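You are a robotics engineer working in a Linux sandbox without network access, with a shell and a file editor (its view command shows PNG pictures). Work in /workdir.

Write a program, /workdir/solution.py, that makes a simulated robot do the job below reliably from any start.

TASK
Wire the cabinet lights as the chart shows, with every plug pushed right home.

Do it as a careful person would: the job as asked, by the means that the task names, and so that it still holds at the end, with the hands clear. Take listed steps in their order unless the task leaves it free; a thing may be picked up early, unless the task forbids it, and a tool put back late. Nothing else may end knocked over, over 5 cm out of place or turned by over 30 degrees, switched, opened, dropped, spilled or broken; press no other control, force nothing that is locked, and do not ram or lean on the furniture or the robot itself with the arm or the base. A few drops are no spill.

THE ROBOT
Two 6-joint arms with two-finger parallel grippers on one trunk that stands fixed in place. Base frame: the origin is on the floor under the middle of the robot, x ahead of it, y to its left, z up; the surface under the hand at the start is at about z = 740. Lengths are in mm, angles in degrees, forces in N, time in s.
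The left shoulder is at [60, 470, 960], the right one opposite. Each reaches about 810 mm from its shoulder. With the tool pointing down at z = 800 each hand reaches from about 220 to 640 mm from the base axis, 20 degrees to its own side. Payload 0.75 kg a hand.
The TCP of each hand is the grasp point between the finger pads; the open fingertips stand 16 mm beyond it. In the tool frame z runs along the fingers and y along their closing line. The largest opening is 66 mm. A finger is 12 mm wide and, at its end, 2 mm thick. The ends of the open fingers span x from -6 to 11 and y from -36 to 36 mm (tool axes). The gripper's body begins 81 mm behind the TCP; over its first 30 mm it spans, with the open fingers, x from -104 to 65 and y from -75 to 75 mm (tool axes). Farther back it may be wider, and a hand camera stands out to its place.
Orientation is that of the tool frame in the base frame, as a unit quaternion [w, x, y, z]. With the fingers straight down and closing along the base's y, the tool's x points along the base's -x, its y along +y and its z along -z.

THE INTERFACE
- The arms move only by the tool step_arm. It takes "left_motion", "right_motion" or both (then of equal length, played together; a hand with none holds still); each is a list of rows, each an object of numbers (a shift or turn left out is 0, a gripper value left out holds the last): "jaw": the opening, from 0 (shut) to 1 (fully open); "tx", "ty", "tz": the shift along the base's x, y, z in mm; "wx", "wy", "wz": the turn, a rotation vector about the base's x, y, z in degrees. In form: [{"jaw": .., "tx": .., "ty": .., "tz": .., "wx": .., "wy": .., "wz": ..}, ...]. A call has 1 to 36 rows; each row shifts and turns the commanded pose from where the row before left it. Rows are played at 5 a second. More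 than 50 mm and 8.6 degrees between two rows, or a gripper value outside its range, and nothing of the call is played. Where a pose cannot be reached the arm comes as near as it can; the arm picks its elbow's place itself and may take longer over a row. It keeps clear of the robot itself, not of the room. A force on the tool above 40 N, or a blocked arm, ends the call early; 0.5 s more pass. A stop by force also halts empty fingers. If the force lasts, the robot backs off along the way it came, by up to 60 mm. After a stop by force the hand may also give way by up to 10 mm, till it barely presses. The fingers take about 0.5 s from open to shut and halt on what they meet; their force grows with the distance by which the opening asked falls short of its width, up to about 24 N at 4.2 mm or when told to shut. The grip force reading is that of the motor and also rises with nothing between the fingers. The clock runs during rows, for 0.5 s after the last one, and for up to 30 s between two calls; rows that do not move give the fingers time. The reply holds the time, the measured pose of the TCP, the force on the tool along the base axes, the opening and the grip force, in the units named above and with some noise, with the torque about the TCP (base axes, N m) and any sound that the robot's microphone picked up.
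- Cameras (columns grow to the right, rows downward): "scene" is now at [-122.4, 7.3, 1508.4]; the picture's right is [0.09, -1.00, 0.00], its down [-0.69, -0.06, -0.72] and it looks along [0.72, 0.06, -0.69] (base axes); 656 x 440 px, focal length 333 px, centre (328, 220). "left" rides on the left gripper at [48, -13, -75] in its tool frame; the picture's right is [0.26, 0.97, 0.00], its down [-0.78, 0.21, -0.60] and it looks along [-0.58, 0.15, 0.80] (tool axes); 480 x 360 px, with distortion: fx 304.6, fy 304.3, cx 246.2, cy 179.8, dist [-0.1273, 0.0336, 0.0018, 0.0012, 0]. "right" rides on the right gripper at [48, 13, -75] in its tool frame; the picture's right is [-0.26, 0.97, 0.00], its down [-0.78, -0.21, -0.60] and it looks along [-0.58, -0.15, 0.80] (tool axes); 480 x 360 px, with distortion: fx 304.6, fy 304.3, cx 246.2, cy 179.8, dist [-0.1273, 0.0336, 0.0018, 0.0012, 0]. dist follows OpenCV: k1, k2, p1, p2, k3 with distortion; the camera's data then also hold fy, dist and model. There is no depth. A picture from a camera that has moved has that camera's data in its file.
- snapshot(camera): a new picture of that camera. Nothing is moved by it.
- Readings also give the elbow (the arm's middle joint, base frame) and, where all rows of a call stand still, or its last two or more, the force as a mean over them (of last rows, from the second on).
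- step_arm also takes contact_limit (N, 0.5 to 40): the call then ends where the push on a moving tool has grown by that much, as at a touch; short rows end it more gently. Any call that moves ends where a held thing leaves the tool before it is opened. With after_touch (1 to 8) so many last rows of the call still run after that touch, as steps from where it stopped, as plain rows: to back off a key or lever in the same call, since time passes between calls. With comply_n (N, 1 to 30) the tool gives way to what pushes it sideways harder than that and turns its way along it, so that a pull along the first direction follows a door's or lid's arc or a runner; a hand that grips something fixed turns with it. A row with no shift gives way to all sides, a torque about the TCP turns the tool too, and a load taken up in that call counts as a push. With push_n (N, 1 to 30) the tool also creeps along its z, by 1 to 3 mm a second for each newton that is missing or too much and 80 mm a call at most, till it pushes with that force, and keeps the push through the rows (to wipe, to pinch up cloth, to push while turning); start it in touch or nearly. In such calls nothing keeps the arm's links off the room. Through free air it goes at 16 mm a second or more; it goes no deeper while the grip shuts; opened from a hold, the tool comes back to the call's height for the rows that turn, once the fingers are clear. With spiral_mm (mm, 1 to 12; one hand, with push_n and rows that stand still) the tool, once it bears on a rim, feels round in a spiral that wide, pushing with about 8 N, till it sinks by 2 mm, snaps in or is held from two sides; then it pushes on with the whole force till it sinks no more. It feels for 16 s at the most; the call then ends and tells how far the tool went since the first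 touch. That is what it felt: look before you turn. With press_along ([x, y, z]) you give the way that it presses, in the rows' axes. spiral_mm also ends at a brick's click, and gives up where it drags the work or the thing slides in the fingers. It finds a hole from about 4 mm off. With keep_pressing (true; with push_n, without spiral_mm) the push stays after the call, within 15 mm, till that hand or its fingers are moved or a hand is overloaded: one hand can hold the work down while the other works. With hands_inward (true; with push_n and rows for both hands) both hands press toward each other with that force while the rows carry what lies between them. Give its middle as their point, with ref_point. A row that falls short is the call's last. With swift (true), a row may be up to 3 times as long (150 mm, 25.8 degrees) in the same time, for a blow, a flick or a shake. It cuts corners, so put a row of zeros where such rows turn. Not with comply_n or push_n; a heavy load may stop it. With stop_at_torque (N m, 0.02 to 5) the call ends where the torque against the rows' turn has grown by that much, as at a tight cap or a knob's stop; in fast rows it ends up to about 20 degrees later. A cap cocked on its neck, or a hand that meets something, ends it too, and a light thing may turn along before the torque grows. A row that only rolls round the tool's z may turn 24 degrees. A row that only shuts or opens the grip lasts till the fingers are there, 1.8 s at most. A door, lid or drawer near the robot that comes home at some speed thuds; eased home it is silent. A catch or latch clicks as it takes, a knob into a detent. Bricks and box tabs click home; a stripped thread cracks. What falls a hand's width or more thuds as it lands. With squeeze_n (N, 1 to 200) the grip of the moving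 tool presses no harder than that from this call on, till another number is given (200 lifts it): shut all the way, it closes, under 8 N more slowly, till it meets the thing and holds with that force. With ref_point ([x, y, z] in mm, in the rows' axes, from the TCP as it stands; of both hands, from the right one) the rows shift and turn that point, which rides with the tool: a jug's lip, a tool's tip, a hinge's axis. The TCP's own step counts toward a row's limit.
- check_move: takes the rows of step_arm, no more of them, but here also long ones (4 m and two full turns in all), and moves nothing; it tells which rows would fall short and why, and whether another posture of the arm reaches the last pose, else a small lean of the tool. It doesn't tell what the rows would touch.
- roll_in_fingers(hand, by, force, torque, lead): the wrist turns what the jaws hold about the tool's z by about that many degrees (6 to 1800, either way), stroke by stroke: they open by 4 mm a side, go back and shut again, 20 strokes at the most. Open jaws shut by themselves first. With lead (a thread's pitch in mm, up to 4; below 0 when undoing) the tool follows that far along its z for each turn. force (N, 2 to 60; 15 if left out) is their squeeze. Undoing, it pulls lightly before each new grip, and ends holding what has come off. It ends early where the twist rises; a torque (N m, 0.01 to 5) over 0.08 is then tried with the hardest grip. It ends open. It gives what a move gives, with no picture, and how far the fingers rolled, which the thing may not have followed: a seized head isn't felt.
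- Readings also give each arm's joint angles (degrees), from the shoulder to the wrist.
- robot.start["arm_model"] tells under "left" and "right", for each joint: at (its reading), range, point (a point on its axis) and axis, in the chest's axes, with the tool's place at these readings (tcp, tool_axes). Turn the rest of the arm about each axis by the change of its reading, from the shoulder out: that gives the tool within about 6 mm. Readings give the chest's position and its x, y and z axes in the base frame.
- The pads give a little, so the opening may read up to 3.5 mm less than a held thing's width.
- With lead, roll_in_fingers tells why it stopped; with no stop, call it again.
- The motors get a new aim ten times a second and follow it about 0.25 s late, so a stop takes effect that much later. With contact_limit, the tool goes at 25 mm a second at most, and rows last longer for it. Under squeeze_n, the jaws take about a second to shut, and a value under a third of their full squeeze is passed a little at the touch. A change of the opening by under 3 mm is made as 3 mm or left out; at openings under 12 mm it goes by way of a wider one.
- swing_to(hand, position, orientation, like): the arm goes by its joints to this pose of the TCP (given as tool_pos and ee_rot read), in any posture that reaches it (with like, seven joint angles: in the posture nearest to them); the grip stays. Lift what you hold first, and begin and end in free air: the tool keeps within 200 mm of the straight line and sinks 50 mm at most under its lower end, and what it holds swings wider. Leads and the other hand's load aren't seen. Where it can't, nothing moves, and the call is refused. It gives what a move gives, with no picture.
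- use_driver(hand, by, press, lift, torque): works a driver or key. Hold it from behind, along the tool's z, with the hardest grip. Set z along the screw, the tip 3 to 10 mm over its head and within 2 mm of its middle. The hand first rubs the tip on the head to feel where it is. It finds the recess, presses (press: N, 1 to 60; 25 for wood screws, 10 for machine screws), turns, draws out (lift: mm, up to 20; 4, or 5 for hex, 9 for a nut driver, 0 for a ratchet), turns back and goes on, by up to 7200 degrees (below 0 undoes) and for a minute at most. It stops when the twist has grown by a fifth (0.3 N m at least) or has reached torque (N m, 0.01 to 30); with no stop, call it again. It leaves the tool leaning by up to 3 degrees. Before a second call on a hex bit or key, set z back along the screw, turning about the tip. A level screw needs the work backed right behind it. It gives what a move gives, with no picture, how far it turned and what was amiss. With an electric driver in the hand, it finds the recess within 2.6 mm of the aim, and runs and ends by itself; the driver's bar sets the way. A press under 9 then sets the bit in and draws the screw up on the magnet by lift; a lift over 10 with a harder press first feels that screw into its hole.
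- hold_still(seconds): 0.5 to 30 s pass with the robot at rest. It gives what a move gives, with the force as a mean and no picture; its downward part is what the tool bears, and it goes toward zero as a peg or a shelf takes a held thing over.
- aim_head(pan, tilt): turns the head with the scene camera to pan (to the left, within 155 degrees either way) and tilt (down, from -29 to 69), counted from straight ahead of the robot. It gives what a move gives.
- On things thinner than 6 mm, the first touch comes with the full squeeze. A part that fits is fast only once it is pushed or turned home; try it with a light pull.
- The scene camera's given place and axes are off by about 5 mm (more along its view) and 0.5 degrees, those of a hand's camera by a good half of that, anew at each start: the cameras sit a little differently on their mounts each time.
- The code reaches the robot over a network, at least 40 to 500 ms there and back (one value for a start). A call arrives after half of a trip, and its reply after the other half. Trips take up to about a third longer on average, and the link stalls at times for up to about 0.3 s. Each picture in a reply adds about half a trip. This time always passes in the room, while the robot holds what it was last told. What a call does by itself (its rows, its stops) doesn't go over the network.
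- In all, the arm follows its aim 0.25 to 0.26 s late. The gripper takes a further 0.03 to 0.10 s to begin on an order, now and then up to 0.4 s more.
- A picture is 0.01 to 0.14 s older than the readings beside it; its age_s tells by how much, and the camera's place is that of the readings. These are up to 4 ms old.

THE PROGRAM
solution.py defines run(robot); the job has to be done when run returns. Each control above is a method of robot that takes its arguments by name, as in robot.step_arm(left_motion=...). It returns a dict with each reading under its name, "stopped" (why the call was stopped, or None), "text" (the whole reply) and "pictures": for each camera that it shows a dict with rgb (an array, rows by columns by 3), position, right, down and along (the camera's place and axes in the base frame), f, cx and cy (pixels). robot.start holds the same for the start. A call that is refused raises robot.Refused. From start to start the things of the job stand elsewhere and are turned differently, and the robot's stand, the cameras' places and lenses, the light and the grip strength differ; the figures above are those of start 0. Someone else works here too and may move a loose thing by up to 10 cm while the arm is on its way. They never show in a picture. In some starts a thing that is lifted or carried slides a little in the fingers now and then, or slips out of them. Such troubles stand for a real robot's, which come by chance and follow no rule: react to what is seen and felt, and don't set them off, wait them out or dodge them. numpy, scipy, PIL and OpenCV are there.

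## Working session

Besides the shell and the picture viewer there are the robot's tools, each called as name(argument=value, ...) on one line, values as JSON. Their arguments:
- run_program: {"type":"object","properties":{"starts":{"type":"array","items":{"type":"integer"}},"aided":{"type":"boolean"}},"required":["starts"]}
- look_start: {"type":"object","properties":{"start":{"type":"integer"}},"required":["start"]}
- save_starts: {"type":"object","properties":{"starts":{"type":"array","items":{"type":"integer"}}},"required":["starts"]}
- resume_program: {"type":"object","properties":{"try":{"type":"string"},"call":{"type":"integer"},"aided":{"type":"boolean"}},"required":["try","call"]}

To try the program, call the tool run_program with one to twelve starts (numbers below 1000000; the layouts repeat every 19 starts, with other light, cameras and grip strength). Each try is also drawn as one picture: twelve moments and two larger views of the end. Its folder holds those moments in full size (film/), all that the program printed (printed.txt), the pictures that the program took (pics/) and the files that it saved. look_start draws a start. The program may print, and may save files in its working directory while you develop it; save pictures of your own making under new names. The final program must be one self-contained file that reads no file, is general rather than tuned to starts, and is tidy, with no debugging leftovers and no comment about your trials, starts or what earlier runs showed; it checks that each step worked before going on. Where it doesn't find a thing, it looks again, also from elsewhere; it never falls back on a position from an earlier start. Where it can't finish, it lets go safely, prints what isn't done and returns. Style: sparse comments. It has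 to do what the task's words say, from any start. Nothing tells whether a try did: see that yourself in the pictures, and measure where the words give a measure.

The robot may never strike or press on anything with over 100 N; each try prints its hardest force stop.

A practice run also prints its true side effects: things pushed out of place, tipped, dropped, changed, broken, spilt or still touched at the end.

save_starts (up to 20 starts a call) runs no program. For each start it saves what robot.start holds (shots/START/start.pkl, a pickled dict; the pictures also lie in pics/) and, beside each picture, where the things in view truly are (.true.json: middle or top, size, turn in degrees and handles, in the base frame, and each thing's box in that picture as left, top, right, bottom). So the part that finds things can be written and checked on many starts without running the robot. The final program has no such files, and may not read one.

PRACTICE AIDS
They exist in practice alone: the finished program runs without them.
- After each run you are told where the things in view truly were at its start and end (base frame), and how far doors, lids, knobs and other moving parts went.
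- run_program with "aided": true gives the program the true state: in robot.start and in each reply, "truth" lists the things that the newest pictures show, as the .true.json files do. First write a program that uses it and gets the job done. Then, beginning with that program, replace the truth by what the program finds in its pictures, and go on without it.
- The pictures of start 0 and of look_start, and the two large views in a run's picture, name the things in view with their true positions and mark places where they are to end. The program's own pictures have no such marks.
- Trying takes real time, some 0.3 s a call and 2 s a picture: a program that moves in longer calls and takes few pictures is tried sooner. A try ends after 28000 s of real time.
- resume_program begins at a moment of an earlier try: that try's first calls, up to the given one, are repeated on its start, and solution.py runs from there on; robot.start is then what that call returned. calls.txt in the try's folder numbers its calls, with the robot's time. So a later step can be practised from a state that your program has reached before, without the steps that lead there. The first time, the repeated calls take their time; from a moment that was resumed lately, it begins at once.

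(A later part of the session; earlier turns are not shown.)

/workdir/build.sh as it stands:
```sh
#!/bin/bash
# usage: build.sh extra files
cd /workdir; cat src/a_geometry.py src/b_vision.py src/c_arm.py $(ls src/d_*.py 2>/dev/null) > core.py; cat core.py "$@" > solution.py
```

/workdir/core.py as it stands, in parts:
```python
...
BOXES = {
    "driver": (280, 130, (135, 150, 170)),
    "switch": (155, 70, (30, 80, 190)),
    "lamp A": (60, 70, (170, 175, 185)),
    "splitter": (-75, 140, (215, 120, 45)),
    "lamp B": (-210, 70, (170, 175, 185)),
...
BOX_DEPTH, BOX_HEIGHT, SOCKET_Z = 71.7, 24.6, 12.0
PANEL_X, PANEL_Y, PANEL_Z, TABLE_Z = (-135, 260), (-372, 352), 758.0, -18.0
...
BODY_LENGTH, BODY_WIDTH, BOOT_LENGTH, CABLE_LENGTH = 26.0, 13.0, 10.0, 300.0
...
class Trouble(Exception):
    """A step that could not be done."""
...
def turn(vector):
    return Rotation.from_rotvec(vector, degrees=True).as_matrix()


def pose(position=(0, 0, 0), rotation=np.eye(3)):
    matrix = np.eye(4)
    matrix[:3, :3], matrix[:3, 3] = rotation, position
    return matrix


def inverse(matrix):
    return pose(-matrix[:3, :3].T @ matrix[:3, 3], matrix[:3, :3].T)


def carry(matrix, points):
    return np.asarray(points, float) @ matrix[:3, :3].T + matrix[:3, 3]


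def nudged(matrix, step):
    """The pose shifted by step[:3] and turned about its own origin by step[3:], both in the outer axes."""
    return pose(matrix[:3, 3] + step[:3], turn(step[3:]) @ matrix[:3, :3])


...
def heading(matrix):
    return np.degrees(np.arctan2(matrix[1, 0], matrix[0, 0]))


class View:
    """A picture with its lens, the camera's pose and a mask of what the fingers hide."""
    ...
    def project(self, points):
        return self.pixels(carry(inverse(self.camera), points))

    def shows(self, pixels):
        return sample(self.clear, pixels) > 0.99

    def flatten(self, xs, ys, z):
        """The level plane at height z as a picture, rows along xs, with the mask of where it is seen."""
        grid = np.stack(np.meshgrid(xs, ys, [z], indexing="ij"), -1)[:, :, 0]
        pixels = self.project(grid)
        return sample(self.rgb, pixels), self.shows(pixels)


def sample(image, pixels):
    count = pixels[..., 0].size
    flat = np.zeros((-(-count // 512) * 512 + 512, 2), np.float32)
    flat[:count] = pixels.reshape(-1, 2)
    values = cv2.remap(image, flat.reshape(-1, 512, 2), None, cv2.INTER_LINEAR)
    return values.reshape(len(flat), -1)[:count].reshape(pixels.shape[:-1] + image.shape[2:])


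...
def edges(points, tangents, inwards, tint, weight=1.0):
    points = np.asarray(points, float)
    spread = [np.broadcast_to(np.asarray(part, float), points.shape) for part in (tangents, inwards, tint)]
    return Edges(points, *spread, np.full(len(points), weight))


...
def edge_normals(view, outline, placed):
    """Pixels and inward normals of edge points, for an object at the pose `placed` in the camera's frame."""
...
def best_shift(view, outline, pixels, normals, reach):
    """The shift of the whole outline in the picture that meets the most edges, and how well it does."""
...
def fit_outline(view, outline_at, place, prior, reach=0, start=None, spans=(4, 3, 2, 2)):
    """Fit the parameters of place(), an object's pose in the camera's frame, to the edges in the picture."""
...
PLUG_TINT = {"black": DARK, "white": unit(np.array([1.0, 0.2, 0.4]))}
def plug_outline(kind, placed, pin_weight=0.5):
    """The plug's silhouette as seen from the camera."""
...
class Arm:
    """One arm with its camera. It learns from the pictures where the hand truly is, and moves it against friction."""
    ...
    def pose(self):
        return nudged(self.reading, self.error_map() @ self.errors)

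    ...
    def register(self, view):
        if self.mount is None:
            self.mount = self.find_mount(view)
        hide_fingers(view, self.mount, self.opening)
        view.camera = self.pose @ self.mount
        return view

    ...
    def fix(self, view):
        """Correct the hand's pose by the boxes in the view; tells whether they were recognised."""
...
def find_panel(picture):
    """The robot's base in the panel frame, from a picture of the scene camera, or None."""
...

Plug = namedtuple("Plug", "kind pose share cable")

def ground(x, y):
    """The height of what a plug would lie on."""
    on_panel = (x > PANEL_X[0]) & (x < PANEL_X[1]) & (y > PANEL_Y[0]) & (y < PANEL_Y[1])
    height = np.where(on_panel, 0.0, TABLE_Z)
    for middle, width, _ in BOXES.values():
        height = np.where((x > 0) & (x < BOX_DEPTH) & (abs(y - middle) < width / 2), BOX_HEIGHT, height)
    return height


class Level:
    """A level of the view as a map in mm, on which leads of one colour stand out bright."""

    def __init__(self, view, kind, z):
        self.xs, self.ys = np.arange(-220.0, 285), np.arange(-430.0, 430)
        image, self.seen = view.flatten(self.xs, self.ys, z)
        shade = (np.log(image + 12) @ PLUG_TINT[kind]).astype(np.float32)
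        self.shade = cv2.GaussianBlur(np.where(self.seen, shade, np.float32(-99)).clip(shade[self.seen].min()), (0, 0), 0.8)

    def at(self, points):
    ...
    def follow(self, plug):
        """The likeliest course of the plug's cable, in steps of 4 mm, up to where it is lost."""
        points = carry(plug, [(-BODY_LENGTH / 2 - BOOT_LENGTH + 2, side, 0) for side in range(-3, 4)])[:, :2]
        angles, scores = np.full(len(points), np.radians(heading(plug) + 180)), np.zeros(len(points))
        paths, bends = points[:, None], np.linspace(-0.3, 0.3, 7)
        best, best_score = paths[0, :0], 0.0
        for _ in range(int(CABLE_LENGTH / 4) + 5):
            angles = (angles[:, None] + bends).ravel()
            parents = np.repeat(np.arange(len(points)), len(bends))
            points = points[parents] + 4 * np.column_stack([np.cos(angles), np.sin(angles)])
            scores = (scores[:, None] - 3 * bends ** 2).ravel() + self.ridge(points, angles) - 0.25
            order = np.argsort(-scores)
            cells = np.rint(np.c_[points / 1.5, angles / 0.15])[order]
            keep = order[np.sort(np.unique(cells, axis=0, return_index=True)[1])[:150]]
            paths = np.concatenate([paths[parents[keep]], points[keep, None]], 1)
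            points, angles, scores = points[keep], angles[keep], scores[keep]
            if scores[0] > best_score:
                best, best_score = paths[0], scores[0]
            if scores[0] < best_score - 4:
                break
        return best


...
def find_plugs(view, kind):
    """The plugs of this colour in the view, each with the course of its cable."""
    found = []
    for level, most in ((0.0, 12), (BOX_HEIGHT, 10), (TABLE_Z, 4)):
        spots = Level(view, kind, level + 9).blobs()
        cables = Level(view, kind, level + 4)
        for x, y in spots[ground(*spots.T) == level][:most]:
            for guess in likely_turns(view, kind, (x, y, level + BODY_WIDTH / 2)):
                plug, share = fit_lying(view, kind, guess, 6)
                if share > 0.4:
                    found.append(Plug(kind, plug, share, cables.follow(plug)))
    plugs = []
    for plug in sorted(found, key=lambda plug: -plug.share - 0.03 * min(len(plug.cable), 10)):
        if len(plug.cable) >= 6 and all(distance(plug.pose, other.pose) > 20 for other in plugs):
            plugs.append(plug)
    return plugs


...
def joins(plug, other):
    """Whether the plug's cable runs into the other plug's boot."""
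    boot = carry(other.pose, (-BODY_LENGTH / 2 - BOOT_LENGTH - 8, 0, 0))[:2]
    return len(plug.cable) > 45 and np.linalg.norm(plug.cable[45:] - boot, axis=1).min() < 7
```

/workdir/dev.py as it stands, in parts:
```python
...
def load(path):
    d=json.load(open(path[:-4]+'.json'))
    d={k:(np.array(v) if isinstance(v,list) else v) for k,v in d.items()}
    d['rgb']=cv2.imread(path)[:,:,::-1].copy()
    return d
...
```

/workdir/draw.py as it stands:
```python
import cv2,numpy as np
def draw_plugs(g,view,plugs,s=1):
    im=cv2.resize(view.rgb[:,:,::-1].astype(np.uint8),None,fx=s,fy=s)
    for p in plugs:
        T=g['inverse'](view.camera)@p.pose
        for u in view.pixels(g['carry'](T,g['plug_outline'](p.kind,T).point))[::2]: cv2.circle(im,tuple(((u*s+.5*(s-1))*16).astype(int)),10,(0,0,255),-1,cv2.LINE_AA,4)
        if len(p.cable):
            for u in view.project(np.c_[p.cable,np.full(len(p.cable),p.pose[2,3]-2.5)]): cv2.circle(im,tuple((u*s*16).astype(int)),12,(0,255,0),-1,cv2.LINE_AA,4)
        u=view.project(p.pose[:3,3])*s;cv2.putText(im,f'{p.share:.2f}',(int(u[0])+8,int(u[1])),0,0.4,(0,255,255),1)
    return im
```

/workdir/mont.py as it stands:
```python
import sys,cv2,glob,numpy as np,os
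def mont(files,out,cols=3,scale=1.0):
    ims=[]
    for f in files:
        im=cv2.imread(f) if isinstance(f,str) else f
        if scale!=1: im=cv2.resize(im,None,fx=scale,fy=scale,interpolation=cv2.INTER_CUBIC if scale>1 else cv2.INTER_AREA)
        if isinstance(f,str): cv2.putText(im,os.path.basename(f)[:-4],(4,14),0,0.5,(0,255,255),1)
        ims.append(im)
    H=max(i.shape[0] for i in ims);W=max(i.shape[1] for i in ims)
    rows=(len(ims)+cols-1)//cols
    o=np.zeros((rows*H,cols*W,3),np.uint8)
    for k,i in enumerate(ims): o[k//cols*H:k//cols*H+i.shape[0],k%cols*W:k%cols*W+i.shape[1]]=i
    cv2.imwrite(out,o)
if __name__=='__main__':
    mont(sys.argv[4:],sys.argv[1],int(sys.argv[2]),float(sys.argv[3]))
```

View /workdir/v/m.png

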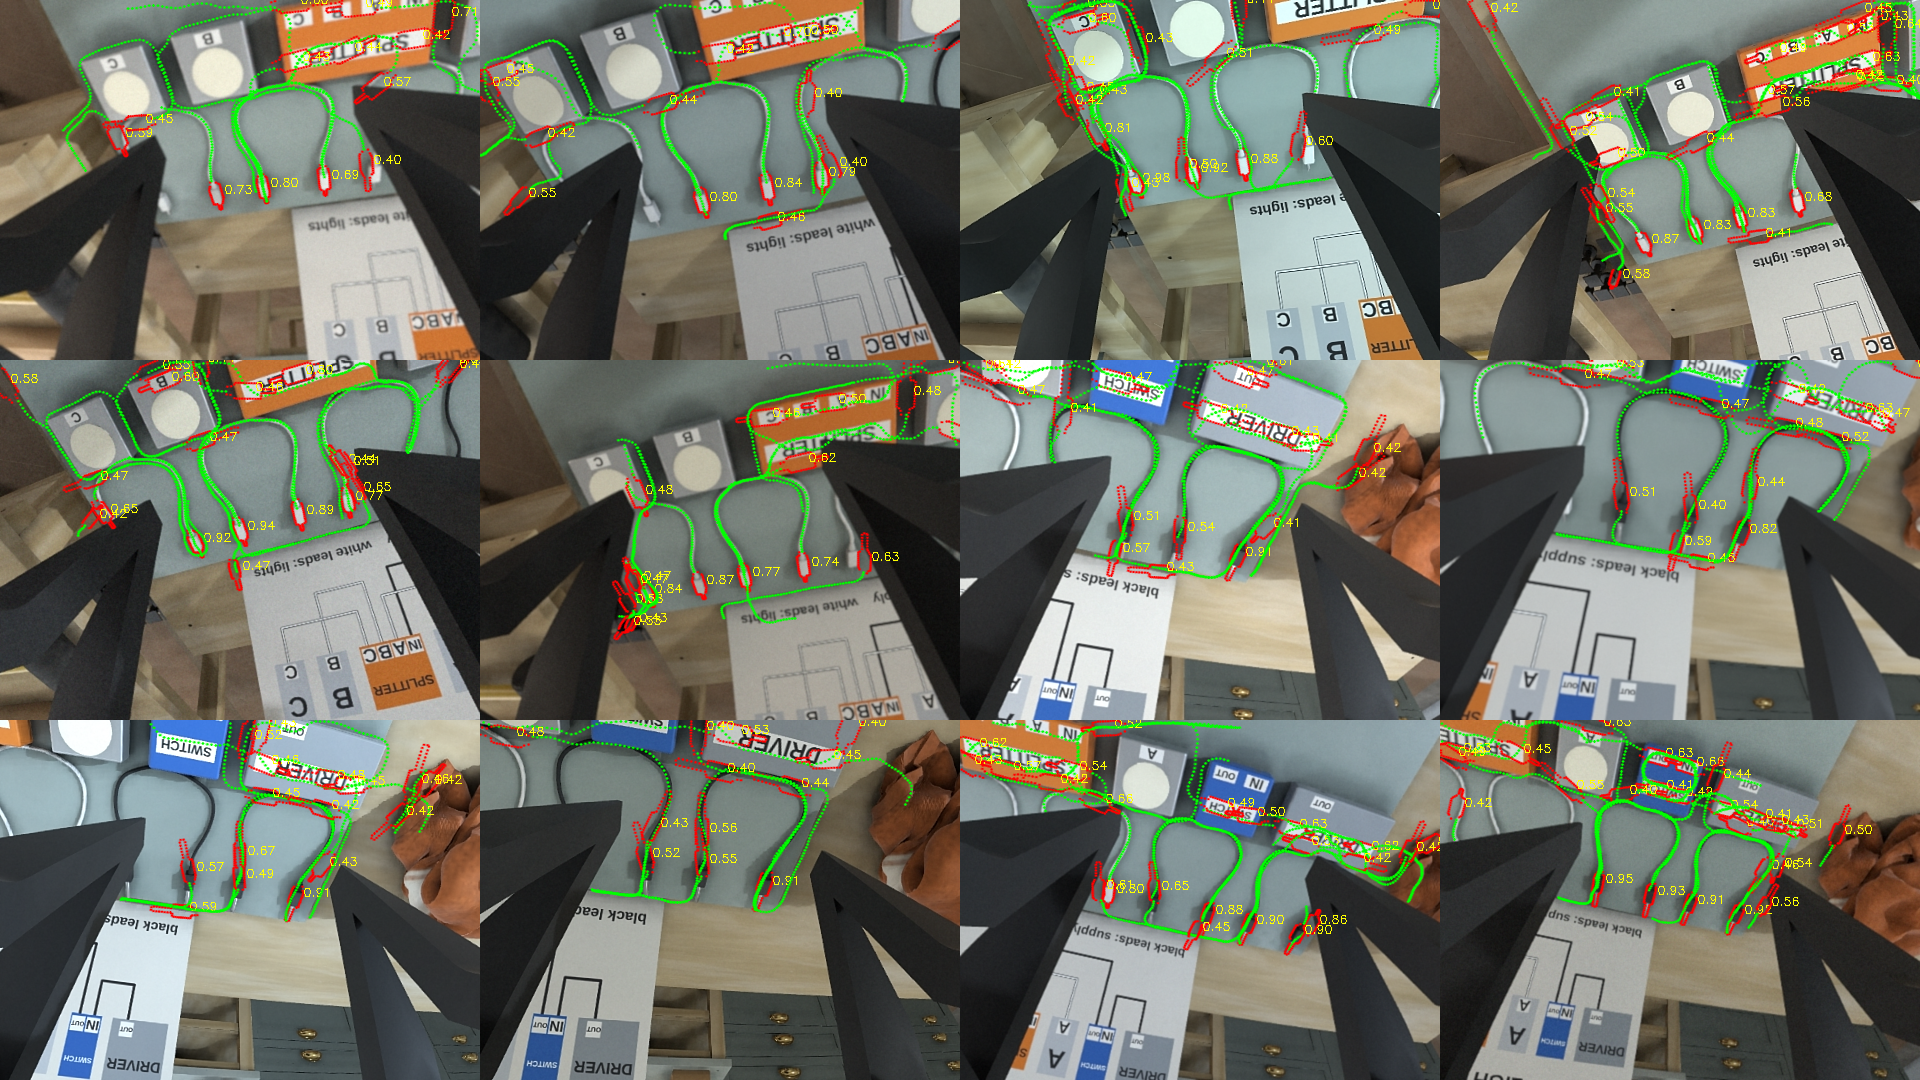

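```bash
cd /workdir; cat > z5.py <<'E'
from core import *
import core,pickle,time
np.set_printoptions(precision=2,suppress=True,linewidth=200)
V=[]
for s in range(19):
  for h in('left','right'):
    class R: start=pickle.load(open(f'shots/{s}/start.pkl','rb'))
    B=find_panel(R.start['pictures']['scene'])
    a=Arm(R,h,B);v=a.register(View(R.start['pictures'][h]))
    if a.fix(v): V.append((s,h,v.__dict__))
pickle.dump(V,open('startviews.pkl','wb'));print(len(V))
E
python3 z5.py
cat > z6.py <<'E'
from core import *
import pickle
np.set_printoptions(precision=2,suppress=True,linewidth=220)
def med(v,pts):
    px=v.project(np.array(pts,float));ok=v.shows(px)
    return np.median(sample(v.rgb,px)[ok],0) if ok.any() else np.full(3,np.nan)
for s,h,d in pickle.load(open('startviews.pkl','rb')):
    v=View.__new__(View);v.__dict__.update(d)
    im,seen=v.flatten(np.arange(95.,255,3),np.arange(-365.,345,3),0);p=np.median(im[seen],0)
    print(s,h[0],p.round(),'lo/hi',np.percentile((im[seen]/p).mean(1),[10,90]),'blk',med(v,[(210,y,13) for y in(320,240,175,95)])/p,'wht',med(v,[(210,y,13) for y in(30,-50,-115,-195,-260,-340)])/p,'gap',med(v,[(45,y,0) for y in(202,107,10,-160,-260)])/p,'lamp',med(v,[(45,y,25) for y in(60,-210,-310)])/p,'box',med(v,[(26,y,25) for y in(300,85,-185,-285)])/p)
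E
python3 z6.py
```

```text
31
0 l [155. 174. 175.] lo/hi [0.6  1.08] blk [0.46 0.43 0.45] wht [nan nan nan] gap [0.38 0.38 0.39] lamp [nan nan nan] box [1.14 1.1  1.17]
0 r [141. 153. 149.] lo/hi [0.82 1.09] blk [nan nan nan] wht [1.52 1.41 1.42] gap [0.4  0.38 0.38] lamp [1.7  1.55 1.44] box [1.17 1.09 1.11]
1 l [121. 133. 130.] lo/hi [0.66 1.08] blk [0.47 0.44 0.46] wht [1.64 1.5  1.52] gap [0.35 0.35 0.36] lamp [1.75 1.59 1.48] box [1.1  1.04 1.09]
1 r [118. 133. 133.] lo/hi [0.8  1.12] blk [nan nan nan] wht [1.57 1.45 1.47] gap [0.47 0.43 0.42] lamp [1.84 1.65 1.54] box [1.13 1.04 1.06]
2 l [131. 147. 147.] lo/hi [0.64 1.07] blk [0.45 0.42 0.44] wht [nan nan nan] gap [0.34 0.35 0.37] lamp [nan nan nan] box [1.16 1.12 1.19]
2 r [136. 164. 164.] lo/hi [0.79 1.11] blk [nan nan nan] wht [1.54 1.44 1.46] gap [0.4  0.39 0.38] lamp [1.59 1.45 1.35] box [1.05 0.99 1.01]
3 l [127. 141. 142.] lo/hi [0.65 1.06] blk [0.42 0.4  0.42] wht [1.55 1.44 1.45] gap [0.35 0.35 0.36] lamp [1.78 1.62 1.53] box [1.09 1.04 1.09]
3 r [140. 154. 150.] lo/hi [0.77 1.1 ] blk [nan nan nan] wht [1.53 1.41 1.43] gap [0.42 0.4  0.39] lamp [1.43 1.28 1.18] box [1.05 0.98 1.  ]
4 l [146. 171. 177.] lo/hi [0.63 1.07] blk [0.45 0.43 0.45] wht [nan nan nan] gap [0.39 0.4  0.42] lamp [1.72 1.49 1.43] box [1.14 1.11 1.18]
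4 r [127. 149. 155.] lo/hi [0.8 1.1] blk [nan nan nan] wht [1.51 1.4  1.42] gap [0.43 0.39 0.37] lamp [1.7  1.54 1.45] box [1.14 1.06 1.09]
5 l [135. 151. 149.] lo/hi [0.67 1.07] blk [0.46 0.42 0.45] wht [1.47 1.36 1.38] gap [0.4  0.38 0.37] lamp [1.74 1.57 1.49] box [1.1  1.06 1.11]
5 r [127. 145. 144.] lo/hi [0.81 1.08] blk [nan nan nan] wht [1.53 1.43 1.45] gap [0.42 0.39 0.37] lamp [1.58 1.43 1.34] box [1.08 1.01 1.04]
6 l [120. 131. 125.] lo/hi [0.65 1.1 ] blk [0.47 0.44 0.46] wht [1.59 1.47 1.49] gap [0.39 0.38 0.39] lamp [1.81 1.65 1.55] box [1.19 1.13 1.18]
6 r [139. 152. 148.] lo/hi [0.79 1.09] blk [nan nan nan] wht [1.56 1.45 1.48] gap [0.41 0.4  0.39] lamp [1.68 1.53 1.45] box [1.16 1.1  1.13]
7 l [136. 149. 145.] lo/hi [0.62 1.07] blk [0.4  0.39 0.4 ] wht [nan nan nan] gap [0.34 0.36 0.38] lamp [nan nan nan] box [1.09 1.06 1.12]
7 r [126. 140. 140.] lo/hi [0.79 1.09] blk [nan nan nan] wht [1.58 1.46 1.49] gap [0.37 0.36 0.35] lamp [1.54 1.4  1.28] box [1.06 0.99 1.01]
9 l [113. 126. 121.] lo/hi [0.59 1.07] blk [0.46 0.43 0.45] wht [nan nan nan] gap [nan nan nan] lamp [nan nan nan] box [1.1  1.06 1.13]
9 r [125. 139. 133.] lo/hi [0.8  1.13] blk [nan nan nan] wht [1.46 1.36 1.38] gap [0.44 0.41 0.4 ] lamp [1.8  1.63 1.56] box [1.26 1.18 1.22]
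10 l [110. 123. 121.] lo/hi [0.66 1.08] blk [0.44 0.42 0.44] wht [nan nan nan] gap [0.35 0.36 0.35] lamp [1.69 1.54 1.46] box [1.08 1.03 1.08]
10 r [133. 145. 143.] lo/hi [0.78 1.11] blk [nan nan nan] wht [1.55 1.45 1.47] gap [0.46 0.39 0.39] lamp [1.7  1.56 1.47] box [1.14 1.07 1.1 ]
11 l [124. 141. 144.] lo/hi [0.63 1.07] blk [0.5  0.48 0.49] wht [1.55 1.42 1.43] gap [0.37 0.37 0.39] lamp [1.8  1.63 1.52] box [1.14 1.08 1.12]
11 r [110. 119. 113.] lo/hi [0.8  1.11] blk [nan nan nan] wht [1.58 1.46 1.48] gap [0.44 0.39 0.37] lamp [1.74 1.58 1.47] box [1.17 1.08 1.1 ]
12 l [113. 127. 123.] lo/hi [0.64 1.06] blk [0.45 0.43 0.44] wht [1.6  1.48 1.5 ] gap [0.33 0.33 0.34] lamp [1.74 1.58 1.49] box [1.09 1.03 1.08]
12 r [129. 143. 139.] lo/hi [0.8 1.1] blk [nan nan nan] wht [1.62 1.5  1.53] gap [0.44 0.4  0.39] lamp [1.73 1.58 1.49] box [1.2  1.12 1.16]
13 l [147. 161. 156.] lo/hi [0.67 1.08] blk [0.49 0.47 0.49] wht [1.54 1.43 1.45] gap [0.43 0.4  0.38] lamp [1.73 1.58 1.51] box [1.21 1.13 1.15]
14 l [155. 171. 168.] lo/hi [0.65 1.07] blk [0.47 0.45 0.46] wht [1.55 1.43 1.45] gap [0.41 0.37 0.38] lamp [1.64 1.49 1.52] box [1.14 1.08 1.13]
15 l [ 99. 113. 116.] lo/hi [0.7  1.12] blk [0.48 0.46 0.47] wht [1.64 1.51 1.53] gap [0.39 0.36 0.35] lamp [1.8  1.62 1.52] box [1.12 1.05 1.11]
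15 r [122. 135. 130.] lo/hi [0.78 1.1 ] blk [nan nan nan] wht [1.52 1.41 1.43] gap [0.41 0.39 0.38] lamp [1.71 1.54 1.44] box [1.12 1.04 1.08]
16 l [106. 115. 111.] lo/hi [0.61 1.11] blk [0.49 0.47 0.49] wht [1.58 1.47 1.49] gap [0.37 0.37 0.36] lamp [1.83 1.66 1.57] box [1.18 1.11 1.17]
17 l [115. 128. 124.] lo/hi [0.63 1.12] blk [0.44 0.42 0.44] wht [nan nan nan] gap [0.35 0.34 0.38] lamp [1.87 1.67 1.57] box [1.17 1.11 1.14]
18 l [118. 135. 137.] lo/hi [0.63 1.07] blk [0.45 0.43 0.45] wht [1.59 1.46 1.47] gap [0.35 0.36 0.38] lamp [1.75 1.57 1.48] box [1.15 1.11 1.19]
```

```bash
cd /workdir; cat > src/d_find.py <<'E'
Plug = namedtuple("Plug", "kind pose share cable")


def ground(x, y):
    """The height of what a plug would lie on."""
    on_panel = (x > PANEL_X[0]) & (x < PANEL_X[1]) & (y > PANEL_Y[0]) & (y < PANEL_Y[1])
    height = np.where(on_panel, 0.0, TABLE_Z)
    for middle, width, _ in BOXES.values():
        height = np.where((x > 0) & (x < BOX_DEPTH) & (abs(y - middle) < width / 2), BOX_HEIGHT, height)
    return height


def panel_colour(view):
    xs = np.r_[np.arange(PANEL_X[0], -20, 3), np.arange(BOX_DEPTH + 20, PANEL_X[1], 3)]
    image, seen = view.flatten(xs, np.arange(*PANEL_Y, 3), 0.0)
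    if seen.sum() < 100:
        raise Trouble("the panel is not in view")
    return np.median(image[seen], axis=0)


def lead_coloured(kind, ratio):
    """Whether colours, given as ratios to the panel's, could be those of such a lead."""
    red, green, blue = np.moveaxis(ratio, -1, 0)
    neutral = (red > 0.9 * green) & (red < 1.3 * green) & (blue > 0.85 * green) & (blue < 1.25 * green)
    return neutral & (green < 0.6 if kind == "black" else (red > 0.95) & (red > 1.025 * green))


class Level:
    """A level of the view as a map in mm, on which leads of one colour stand out bright."""

    def __init__(self, view, kind, z):
        self.xs, self.ys = np.arange(-220.0, 285), np.arange(-430.0, 430)
        image, self.seen = view.flatten(self.xs, self.ys, z)
        ratio = np.where(self.seen[..., None], image / panel_colour(view), 1.0).astype(np.float32)
        ratio = cv2.GaussianBlur(ratio, (0, 0), 0.8)
        self.shade = (np.log(ratio + 0.08) @ PLUG_TINT[kind]).astype(np.float32)
        self.coloured = cv2.blur(lead_coloured(kind, ratio).astype(np.float32), (3, 3))

    def at(self, image, points):
        return sample(image, (points - [self.xs[0], self.ys[0]])[..., ::-1])

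    def blobs(self):
        """Spots of the lead's colour that are wider than a cable and no wider than a plug, best first."""
        def opened(size):
            return cv2.morphologyEx(self.shade, cv2.MORPH_OPEN, cv2.getStructuringElement(cv2.MORPH_ELLIPSE, (size, size)))

        height = cv2.GaussianBlur((opened(9) - opened(29)) * self.coloured, (0, 0), 4)
        rows, columns = np.nonzero((height == cv2.dilate(height, np.ones((17, 17)))) & (height > 0.04))
        return np.column_stack([self.xs[rows], self.ys[columns]])[np.argsort(-height[rows, columns])]

    def ridge(self, points, angles):
        along = np.stack([np.cos(angles), np.sin(angles)], -1)
        across = along[..., ::-1] * [-1, 1]
        middle, left, right = (sum(self.at(self.shade, points + side * across + step * along) for step in (-2, 0, 2)) / 3
                               for side in (0, 5, -5))
        contrast = np.clip(np.minimum(middle - left, middle - right) / 0.3, 0, 1)
        return contrast * (0.3 + 0.7 * self.at(self.coloured, points))

    def follow(self, plug):
        """The likeliest course of the plug's cable, in steps of 4 mm, up to where it is lost."""
        points = carry(plug, [(-BODY_LENGTH / 2 - BOOT_LENGTH + 2, side, 0) for side in range(-3, 4)])[:, :2]
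        angles, scores = np.full(len(points), np.radians(heading(plug) + 180)), np.zeros(len(points))
        paths, bends = points[:, None], np.linspace(-0.3, 0.3, 7)
        best, best_score = paths[0, :0], 0.0
        for _ in range(int(CABLE_LENGTH / 4) + 3):
            angles = (angles[:, None] + bends).ravel()
            parents = np.repeat(np.arange(len(points)), len(bends))
            points = points[parents] + 4 * np.column_stack([np.cos(angles), np.sin(angles)])
            scores = (scores[:, None] - 3 * bends ** 2).ravel() + self.ridge(points, angles) - 0.25
            order = np.argsort(-scores)
            cells = np.rint(np.c_[points / 1.5, angles / 0.15])[order]
            keep = order[np.sort(np.unique(cells, axis=0, return_index=True)[1])[:150]]
            paths = np.concatenate([paths[parents[keep]], points[keep, None]], 1)
            points, angles, scores = points[keep], angles[keep], scores[keep]
            if scores[0] > best_score:
                best, best_score = paths[0], scores[0]
            if scores[0] < best_score - 3:
                break
        return best


def fit_lying(view, kind, guess, reach):
    def place(step):
        return inverse(view.camera) @ nudged(guess, np.array([*step[:2], 0, 0, 0, step[2]]))

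    fit = fit_outline(view, lambda placed: plug_outline(kind, placed), place, np.diag([10, 10, 10]) ** 2, reach)
    return view.camera @ place(fit.values), fit.share


def likely_turns(view, kind, position):
    """The poses of a plug near this position that meet the most edges."""
    guesses, scores = [pose(position, turn(yaw * Z)) for yaw in range(0, 360, 10)], []
    for guess in guesses:
        placed = inverse(view.camera) @ guess
        outline = plug_outline(kind, placed)
        scores.append(best_shift(view, outline, *edge_normals(view, outline, placed), 12)[1] / outline.weight.sum())
    peaks = np.flatnonzero((scores >= np.roll(scores, 1)) & (scores >= np.roll(scores, -1)))
    return [guesses[k] for k in sorted(peaks, key=lambda k: -scores[k])[:3]]


def plain_top(view, kind, plug):
    """Whether the top of the plug's body has the lead's colour all over."""
    pixels = view.project(carry(plug, [(x, y, BODY_WIDTH / 2) for x in range(-10, 11, 2) for y in (-3, 0, 3)]))
    return np.mean(view.shows(pixels) & lead_coloured(kind, sample(view.rgb, pixels) / panel_colour(view))) > 0.8


def find_plugs(view, kind):
    """The plugs of this colour in the view, each with the course of its cable."""
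    found = []
    for level, most in ((0.0, 12), (BOX_HEIGHT, 8), (TABLE_Z, 3)):
        spots = Level(view, kind, level + 9).blobs()
        cables = Level(view, kind, level + 4)
        for x, y in spots[ground(*spots.T) == level][:most]:
            for guess in likely_turns(view, kind, (x, y, level + BODY_WIDTH / 2)):
                plug, share = fit_lying(view, kind, guess, 12)
                if share > 0.5 and plain_top(view, kind, plug):
                    found.append(Plug(kind, plug, share, cables.follow(plug)))
    plugs = []
    for plug in sorted(found, key=lambda plug: -plug.share - 0.02 * min(len(plug.cable), 10)):
        if len(plug.cable) >= 5 and all(distance(plug.pose, other.pose) > 24 for other in plugs):
            plugs.append(plug)
    return plugs


def distance(first, second):
    return np.linalg.norm(first[:2, 3] - second[:2, 3])


def joins(plug, other):
    """Whether the plug's cable runs into the other plug's boot."""
    boot = carry(other.pose, (-BODY_LENGTH / 2 - BOOT_LENGTH - 8, 0, 0))[:2]
    return len(plug.cable) > 50 and np.linalg.norm(plug.cable[50:] - boot, axis=1).min() < 7


E
./build.sh
cat > z4.py <<'E'
from core import *
import core,pickle,time
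from mont import mont
from draw import draw_plugs
ims=[]
for s,h,d in pickle.load(open('startviews.pkl','rb')):
    if (s,h) not in [(s,'right') for s in (0,1,2,6,7,11)]+[(s,'left') for s in (0,2,4,9,11,17)]: continue
    v=View.__new__(View);v.__dict__.update(d);t=time.time()
    P=find_plugs(v,'white')+find_plugs(v,'black')
    print(s,h,round(time.time()-t,1),*[f'{p.kind[0]}({p.pose[0,3]:.0f},{p.pose[1,3]:.0f}) {heading(p.pose):.0f} {p.share:.2f} {len(p.cable)};' for p in P],[(i,j) for i,p in enumerate(P) for j,q in enumerate(P) if i!=j and joins(p,q)])
    ims.append(draw_plugs(vars(core),v,P))
mont(ims,'v/m.png',4)
E
python3 z4.py
```

```text
0 left 4.8 b(211,318) 1 0.91 79; b(210,175) -1 0.89 65; b(202,238) 8 0.53 79; b(27,211) 180 0.52 79; [(0, 2), (2, 0)]
0 right 5.5 w(207,-194) -0 0.82 49; w(207,-258) -2 0.73 29; w(207,-115) 0 0.69 79; w(44,-63) -73 0.52 27; [(2, 0)]
1 right 5.7 w(212,-260) -1 0.89 64; w(211,-115) -0 0.84 79; w(211,-50) 1 0.79 62; w(211,-195) -2 0.79 79; w(43,-83) -91 0.70 38; w(9,-311) -96 0.53 79; [(1, 3), (3, 1), (5, 3)]
2 left 5.1 w(48,142) 90 0.68 62; w(48,227) 88 0.51 79; b(213,175) 1 0.91 79; b(213,95) -0 0.85 79; b(214,240) 2 0.83 71; [(2, 3), (3, 2)]
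2 right 6.2 w(211,-340) -1 0.97 79; w(211,-260) -2 0.92 47; w(211,-195) -1 0.88 79; w(211,-114) -2 0.76 79; b(-3,-321) 87 0.60 79; [(0, 1), (2, 3), (3, 2)]
4 left 5.2 b(210,175) -0 0.93 64; b(211,319) 1 0.91 79; b(196,237) 14 0.56 79; b(30,211) 180 0.52 51; [(1, 2), (2, 1)]
6 right 5.8 w(210,-339) -2 0.87 29; w(209,-259) -2 0.83 79; w(209,-195) -1 0.83 51; w(210,-115) 1 0.68 14; w(8,-288) -95 0.52 76; b(20,13) 178 0.71 8; [(1, 0), (4, 2)]
7 right 5.8 w(211,-195) -1 0.94 79; w(211,-259) -2 0.92 37; w(210,-115) -1 0.89 79; w(211,-50) 1 0.79 71; w(43,-85) 95 0.58 62; w(9,-312) -97 0.58 77; b(-2,-216) -88 0.54 79; [(0, 2), (2, 0), (4, 0), (5, 0)]
9 left 4.3 w(68,73) 91 0.56 9; b(208,175) -1 0.89 64; b(208,318) 0 0.89 79; b(208,239) 0 0.87 79; [(2, 3), (3, 2)]
11 left 5.3 w(208,31) -0 0.80 73; w(45,226) 92 0.62 20; w(45,167) -83 0.55 40; b(208,238) 1 0.90 38; b(207,173) 1 0.87 79; b(208,317) 1 0.92 5; b(191,92) -169 0.52 32; []
11 right 5.6 w(209,-259) -2 0.89 55; w(208,-338) -1 0.84 9; w(208,-195) -1 0.77 50; w(208,-115) -0 0.74 79; w(9,-128) 89 0.52 60; w(44,-126) 90 0.51 79; [(3, 2), (4, 2)]
17 left 5.0 w(9,173) -90 0.67 18; w(45,227) 93 0.55 21; w(9,139) -87 0.55 49; w(44,319) 81 0.50 22; b(208,95) -0 0.95 52; b(208,317) 1 0.94 79; b(208,238) 0 0.93 79; b(209,174) -180 0.85 79; [(5, 6), (6, 5)]
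```

View /workdir/v/m.png

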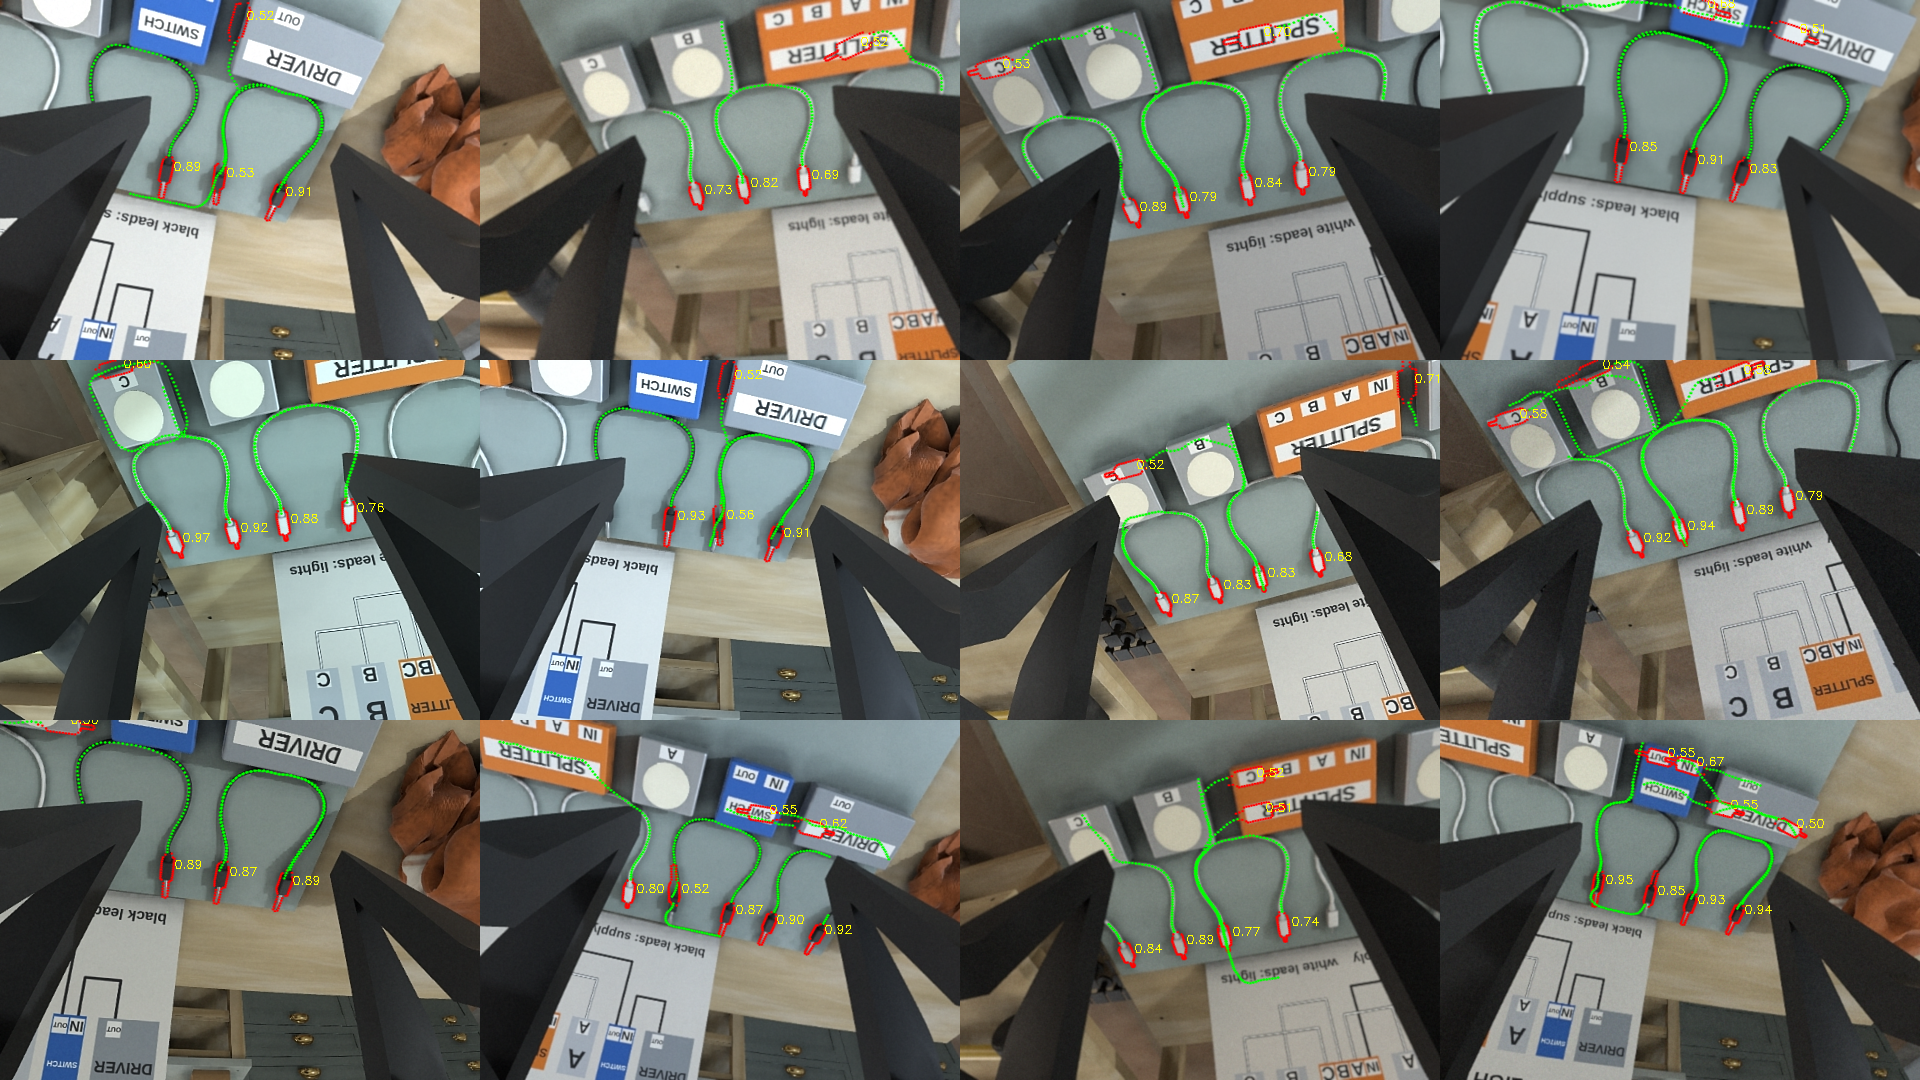

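```bash
cd /workdir; python3 - <<'E'
p='/workdir/src/d_find.py';s=open(p).read()
s=s.replace("*edge_normals(view, outline, placed), 12)[1]","*edge_normals(view, outline, placed), 20)[1]").replace("fit_lying(view, kind, guess, 12)","fit_lying(view, kind, guess, 20)")
a=s.index("def plain_top");b=s.index("def distance")
s=s[:a]+'''def plug_coloured(view, kind, plug):
    """Whether body and boot have the lead's colour all over, and a black plug's pin is bright."""
    def ratios(points):
        pixels = view.project(carry(plug, points))
        return sample(view.rgb, pixels) * view.shows(pixels)[:, None] / panel_colour(view)

    top = ratios([(x, y, BODY_WIDTH / 2) for x in range(-10, 11) for y in (-3, 0, 3)])
    boot = ratios([(x, y, 2) for x in range(-24, -16) for y in (-1, 0, 1)])
    pin = ratios([(x, 0, 1) for x in range(22, 40)])
    if kind == "black":
        return min(lead_coloured(kind, top).mean(), lead_coloured(kind, boot).mean(), (pin[:, 1] > 0.65).mean()) > 0.6
    unlettered = np.percentile(top[:, 1], 8) > 0.7 * np.percentile(top[:, 1], 80)
    return unlettered and lead_coloured(kind, top).mean() > 0.7 and np.median(boot[:, 0]) > 0.9


def find_plugs(view, kind, level):
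    """The plugs of this colour that lie on this level, each with the course of its cable."""
    spots, cables, found = Level(view, kind, level + 9).blobs(), Level(view, kind, level + 4), []
    for x, y in spots[ground(*spots.T) == level][:12]:
        for guess in likely_turns(view, kind, (x, y, level + BODY_WIDTH / 2)):
            plug, share = fit_lying(view, kind, guess, 20)
            if share > 0.5 and plug_coloured(view, kind, plug):
                found.append(Plug(kind, plug, share, cables.follow(plug)))
    plugs = []
    for plug in sorted(found, key=lambda plug: -plug.share - 0.02 * min(len(plug.cable), 10)):
        if len(plug.cable) >= 4 and all(distance(plug.pose, other.pose) > 24 for other in plugs):
            plugs.append(plug)
    return plugs


'''+s[b:]
open(p,'w').write(s)
E
./build.sh
cat > z4.py <<'E'
from core import *
import core,pickle,time
for s,h,d in pickle.load(open('startviews.pkl','rb')):
    v=View.__new__(View);v.__dict__.update(d);t=time.time()
    P=[p for k in('white','black') for l in(0,BOX_HEIGHT) for p in find_plugs(v,k,l)]
    miss=[y for y in(320,240,175,95,30,-50,-115,-195,-260,-340) if v.shows(v.project(np.array([(x,y+dy,7.) for x in(165,190,212,240) for dy in(-10,10)]))).all() and not any(np.hypot(p.pose[0,3]-211,p.pose[1,3]-y)<6 and abs(heading(p.pose))<10 for p in P)]
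    good=[p for p in P if abs(p.pose[0,3]-211)<6 and abs(heading(p.pose))<10]
    print(s,h,round(time.time()-t,1),'good',*[f'{p.share:.2f}' for p in good],'miss',miss,'false',*[f'{p.kind[0]}({p.pose[0,3]:.0f},{p.pose[1,3]:.0f}) {heading(p.pose):.0f} {p.share:.2f} {len(p.cable)};' for p in P if not any(p is q for q in good)])
E
python3 z4.py
```

```text
0 left 5.5 good 0.94 0.91 0.89 miss [] false
0 right 6.7 good 0.82 0.73 0.69 miss [] false
1 left 5.8 good 0.89 0.91 0.91 miss [95] false
1 right 6.8 good 0.89 0.84 0.79 0.79 miss [] false
2 left 5.3 good 0.91 0.87 0.83 miss [] false w(64,82) 91 0.54 46;
2 right 6.8 good 0.97 0.92 0.88 0.76 miss [] false w(9,-324) -95 0.54 62;
3 left 6.0 good 0.88 0.93 0.92 0.92 miss [] false
3 right 6.9 good 0.95 0.91 0.81 0.79 miss [] false
4 left 6.0 good 0.93 0.92 0.91 miss [] false
4 right 6.7 good 0.87 0.80 0.73 miss [] false
5 left 6.3 good 0.88 0.98 0.96 0.94 miss [] false w(8,229) -101 0.52 26;
5 right 6.6 good 0.91 0.84 0.83 miss [] false
6 left 5.7 good 0.80 0.93 0.93 0.92 miss [95] false w(44,227) -91 0.67 25; b(189,92) -166 0.55 9;
6 right 6.7 good 0.87 0.83 0.83 0.68 miss [] false w(8,-325) -93 0.52 61;
7 left 5.6 good 0.92 0.89 miss [175] false
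7 right 7.1 good 0.94 0.92 0.89 0.79 miss [] false w(9,-322) -94 0.55 61;
9 left 5.1 good 0.89 0.89 0.87 miss [] false w(68,73) 91 0.55 9;
9 right 6.9 good 0.86 0.78 0.84 0.74 0.67 miss [] false w(14,-340) -101 0.53 21;
10 left 5.7 good 0.92 0.91 0.90 miss [] false
10 right 6.3 good 0.89 0.86 0.78 0.78 miss [] false
11 left 6.0 good 0.80 0.90 0.86 0.92 miss [95] false b(191,92) -169 0.52 32;
11 right 6.3 good 0.89 0.84 0.77 0.74 miss [] false
12 left 6.1 good 0.88 0.93 0.93 miss [95] false b(193,92) -166 0.62 79;
12 right 6.2 good 0.88 0.87 0.81 0.69 0.63 miss [] false
13 left 5.9 good 0.82 0.97 0.93 0.88 miss [95] false w(64,89) -2 0.50 10;
14 left 6.3 good 0.83 0.90 0.88 0.94 miss [95] false w(63,30) 8 0.52 4; w(59,278) -91 0.52 6; b(20,204) 175 0.55 52;
15 left 5.6 good 0.79 0.94 0.91 miss [95] false
15 right 6.1 good 0.93 0.84 0.84 miss [] false w(9,-326) -95 0.51 62;
16 left 6.5 good 0.83 0.83 0.82 0.81 miss [320, 240] false w(205,32) -0 0.77 19; w(9,138) -90 0.59 7; w(60,266) -92 0.52 15;
17 left 6.1 good 0.95 0.94 0.94 0.93 miss [] false w(55,297) 23 0.55 14;
18 left 5.7 good 0.92 0.89 0.88 miss [] false
```

```bash
cd /workdir; cat > z7.py <<'E'
from core import *
import core,pickle,time
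from mont import mont
np.set_printoptions(precision=2,suppress=True,linewidth=220)
ims=[]
for s,h,d in pickle.load(open('startviews.pkl','rb')):
  for y in {1:[95],6:[95],7:[175],11:[95],12:[95],13:[95],16:[320,240]}.get(s,[])*(h=='left'):
    v=View.__new__(View);v.__dict__.update(d)
    p,sh=fit_lying(v,'black',pose((210,y,6.5)),4)
    r=lambda P:sample(v.rgb,v.project(carry(p,P)))/panel_colour(v)
    sp=Level(v,'black',9).blobs();k=np.linalg.norm(sp-p[:2,3],axis=1)
    print(s,y,round(sh,2),plug_coloured(v,'black',p),'blob',k.argmin(),k.min().round(),'top',r([(x,0,6.5) for x in(-8,0,8)])[:,1],'boot',r([(x,0,2) for x in(-23,-20,-17)])[:,1],'pin',r([(x,0,1) for x in range(22,40,3)])[:,1],[round(heading(g)) for g in likely_turns(v,'black',(*sp[k.argmin()],6.5))])
    u=v.project(p[:3,3]).astype(int);ims.append(cv2.resize(np.pad(v.rgb,((50,50),(50,50),(0,0)))[u[1]:u[1]+100,u[0]+10:u[0]+90,::-1].astype(np.uint8),None,fx=3,fy=3,interpolation=cv2.INTER_CUBIC))
mont(ims,'v/m.png',8)
E
python3 z7.py
```

```text
1 95 0.9 True blob 5 13.0 top [0.36 0.35 0.35] boot [0.27 0.29 0.28] pin [1.06 0.94 0.94 0.88 0.82 0.8 ] [10, 180, 130]
6 95 0.93 True blob 5 13.0 top [0.38 0.38 0.36] boot [0.3  0.31 0.32] pin [0.92 0.81 0.85 0.88 0.86 0.84] [-170, 10, 130]
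7 175 0.91 True blob 1 13.0 top [0.37 0.4  0.41] boot [0.32 0.34 0.32] pin [1.28 1.27 1.15 1.13 1.12 1.04] [10, 180, 100]
11 95 0.94 True blob 6 13.0 top [0.38 0.39 0.36] boot [0.26 0.28 0.29] pin [0.94 1.01 1.07 0.99 0.92 0.88] [10, -170, 70]
12 95 0.92 True blob 4 13.0 top [0.37 0.36 0.35] boot [0.29 0.3  0.3 ] pin [0.91 0.92 0.94 0.92 0.9  0.89] [-170, 10, -10]
13 95 0.95 True blob 6 12.0 top [0.37 0.39 0.37] boot [0.32 0.27 0.29] pin [1.1  0.98 0.92 0.9  0.85 0.83] [10, 180, -60]
16 320 0.81 True blob 3 13.0 top [0.45 0.5  0.52] boot [0.28 0.24 0.23] pin [1.15 1.08 1.14 1.07 0.94 0.9 ] [0, -170, 60]
16 240 0.83 True blob 4 13.0 top [0.45 0.48 0.51] boot [0.35 0.29 0.26] pin [1.06 1.04 1.02 0.94 0.85 0.81] [-170, 0, 90]
```

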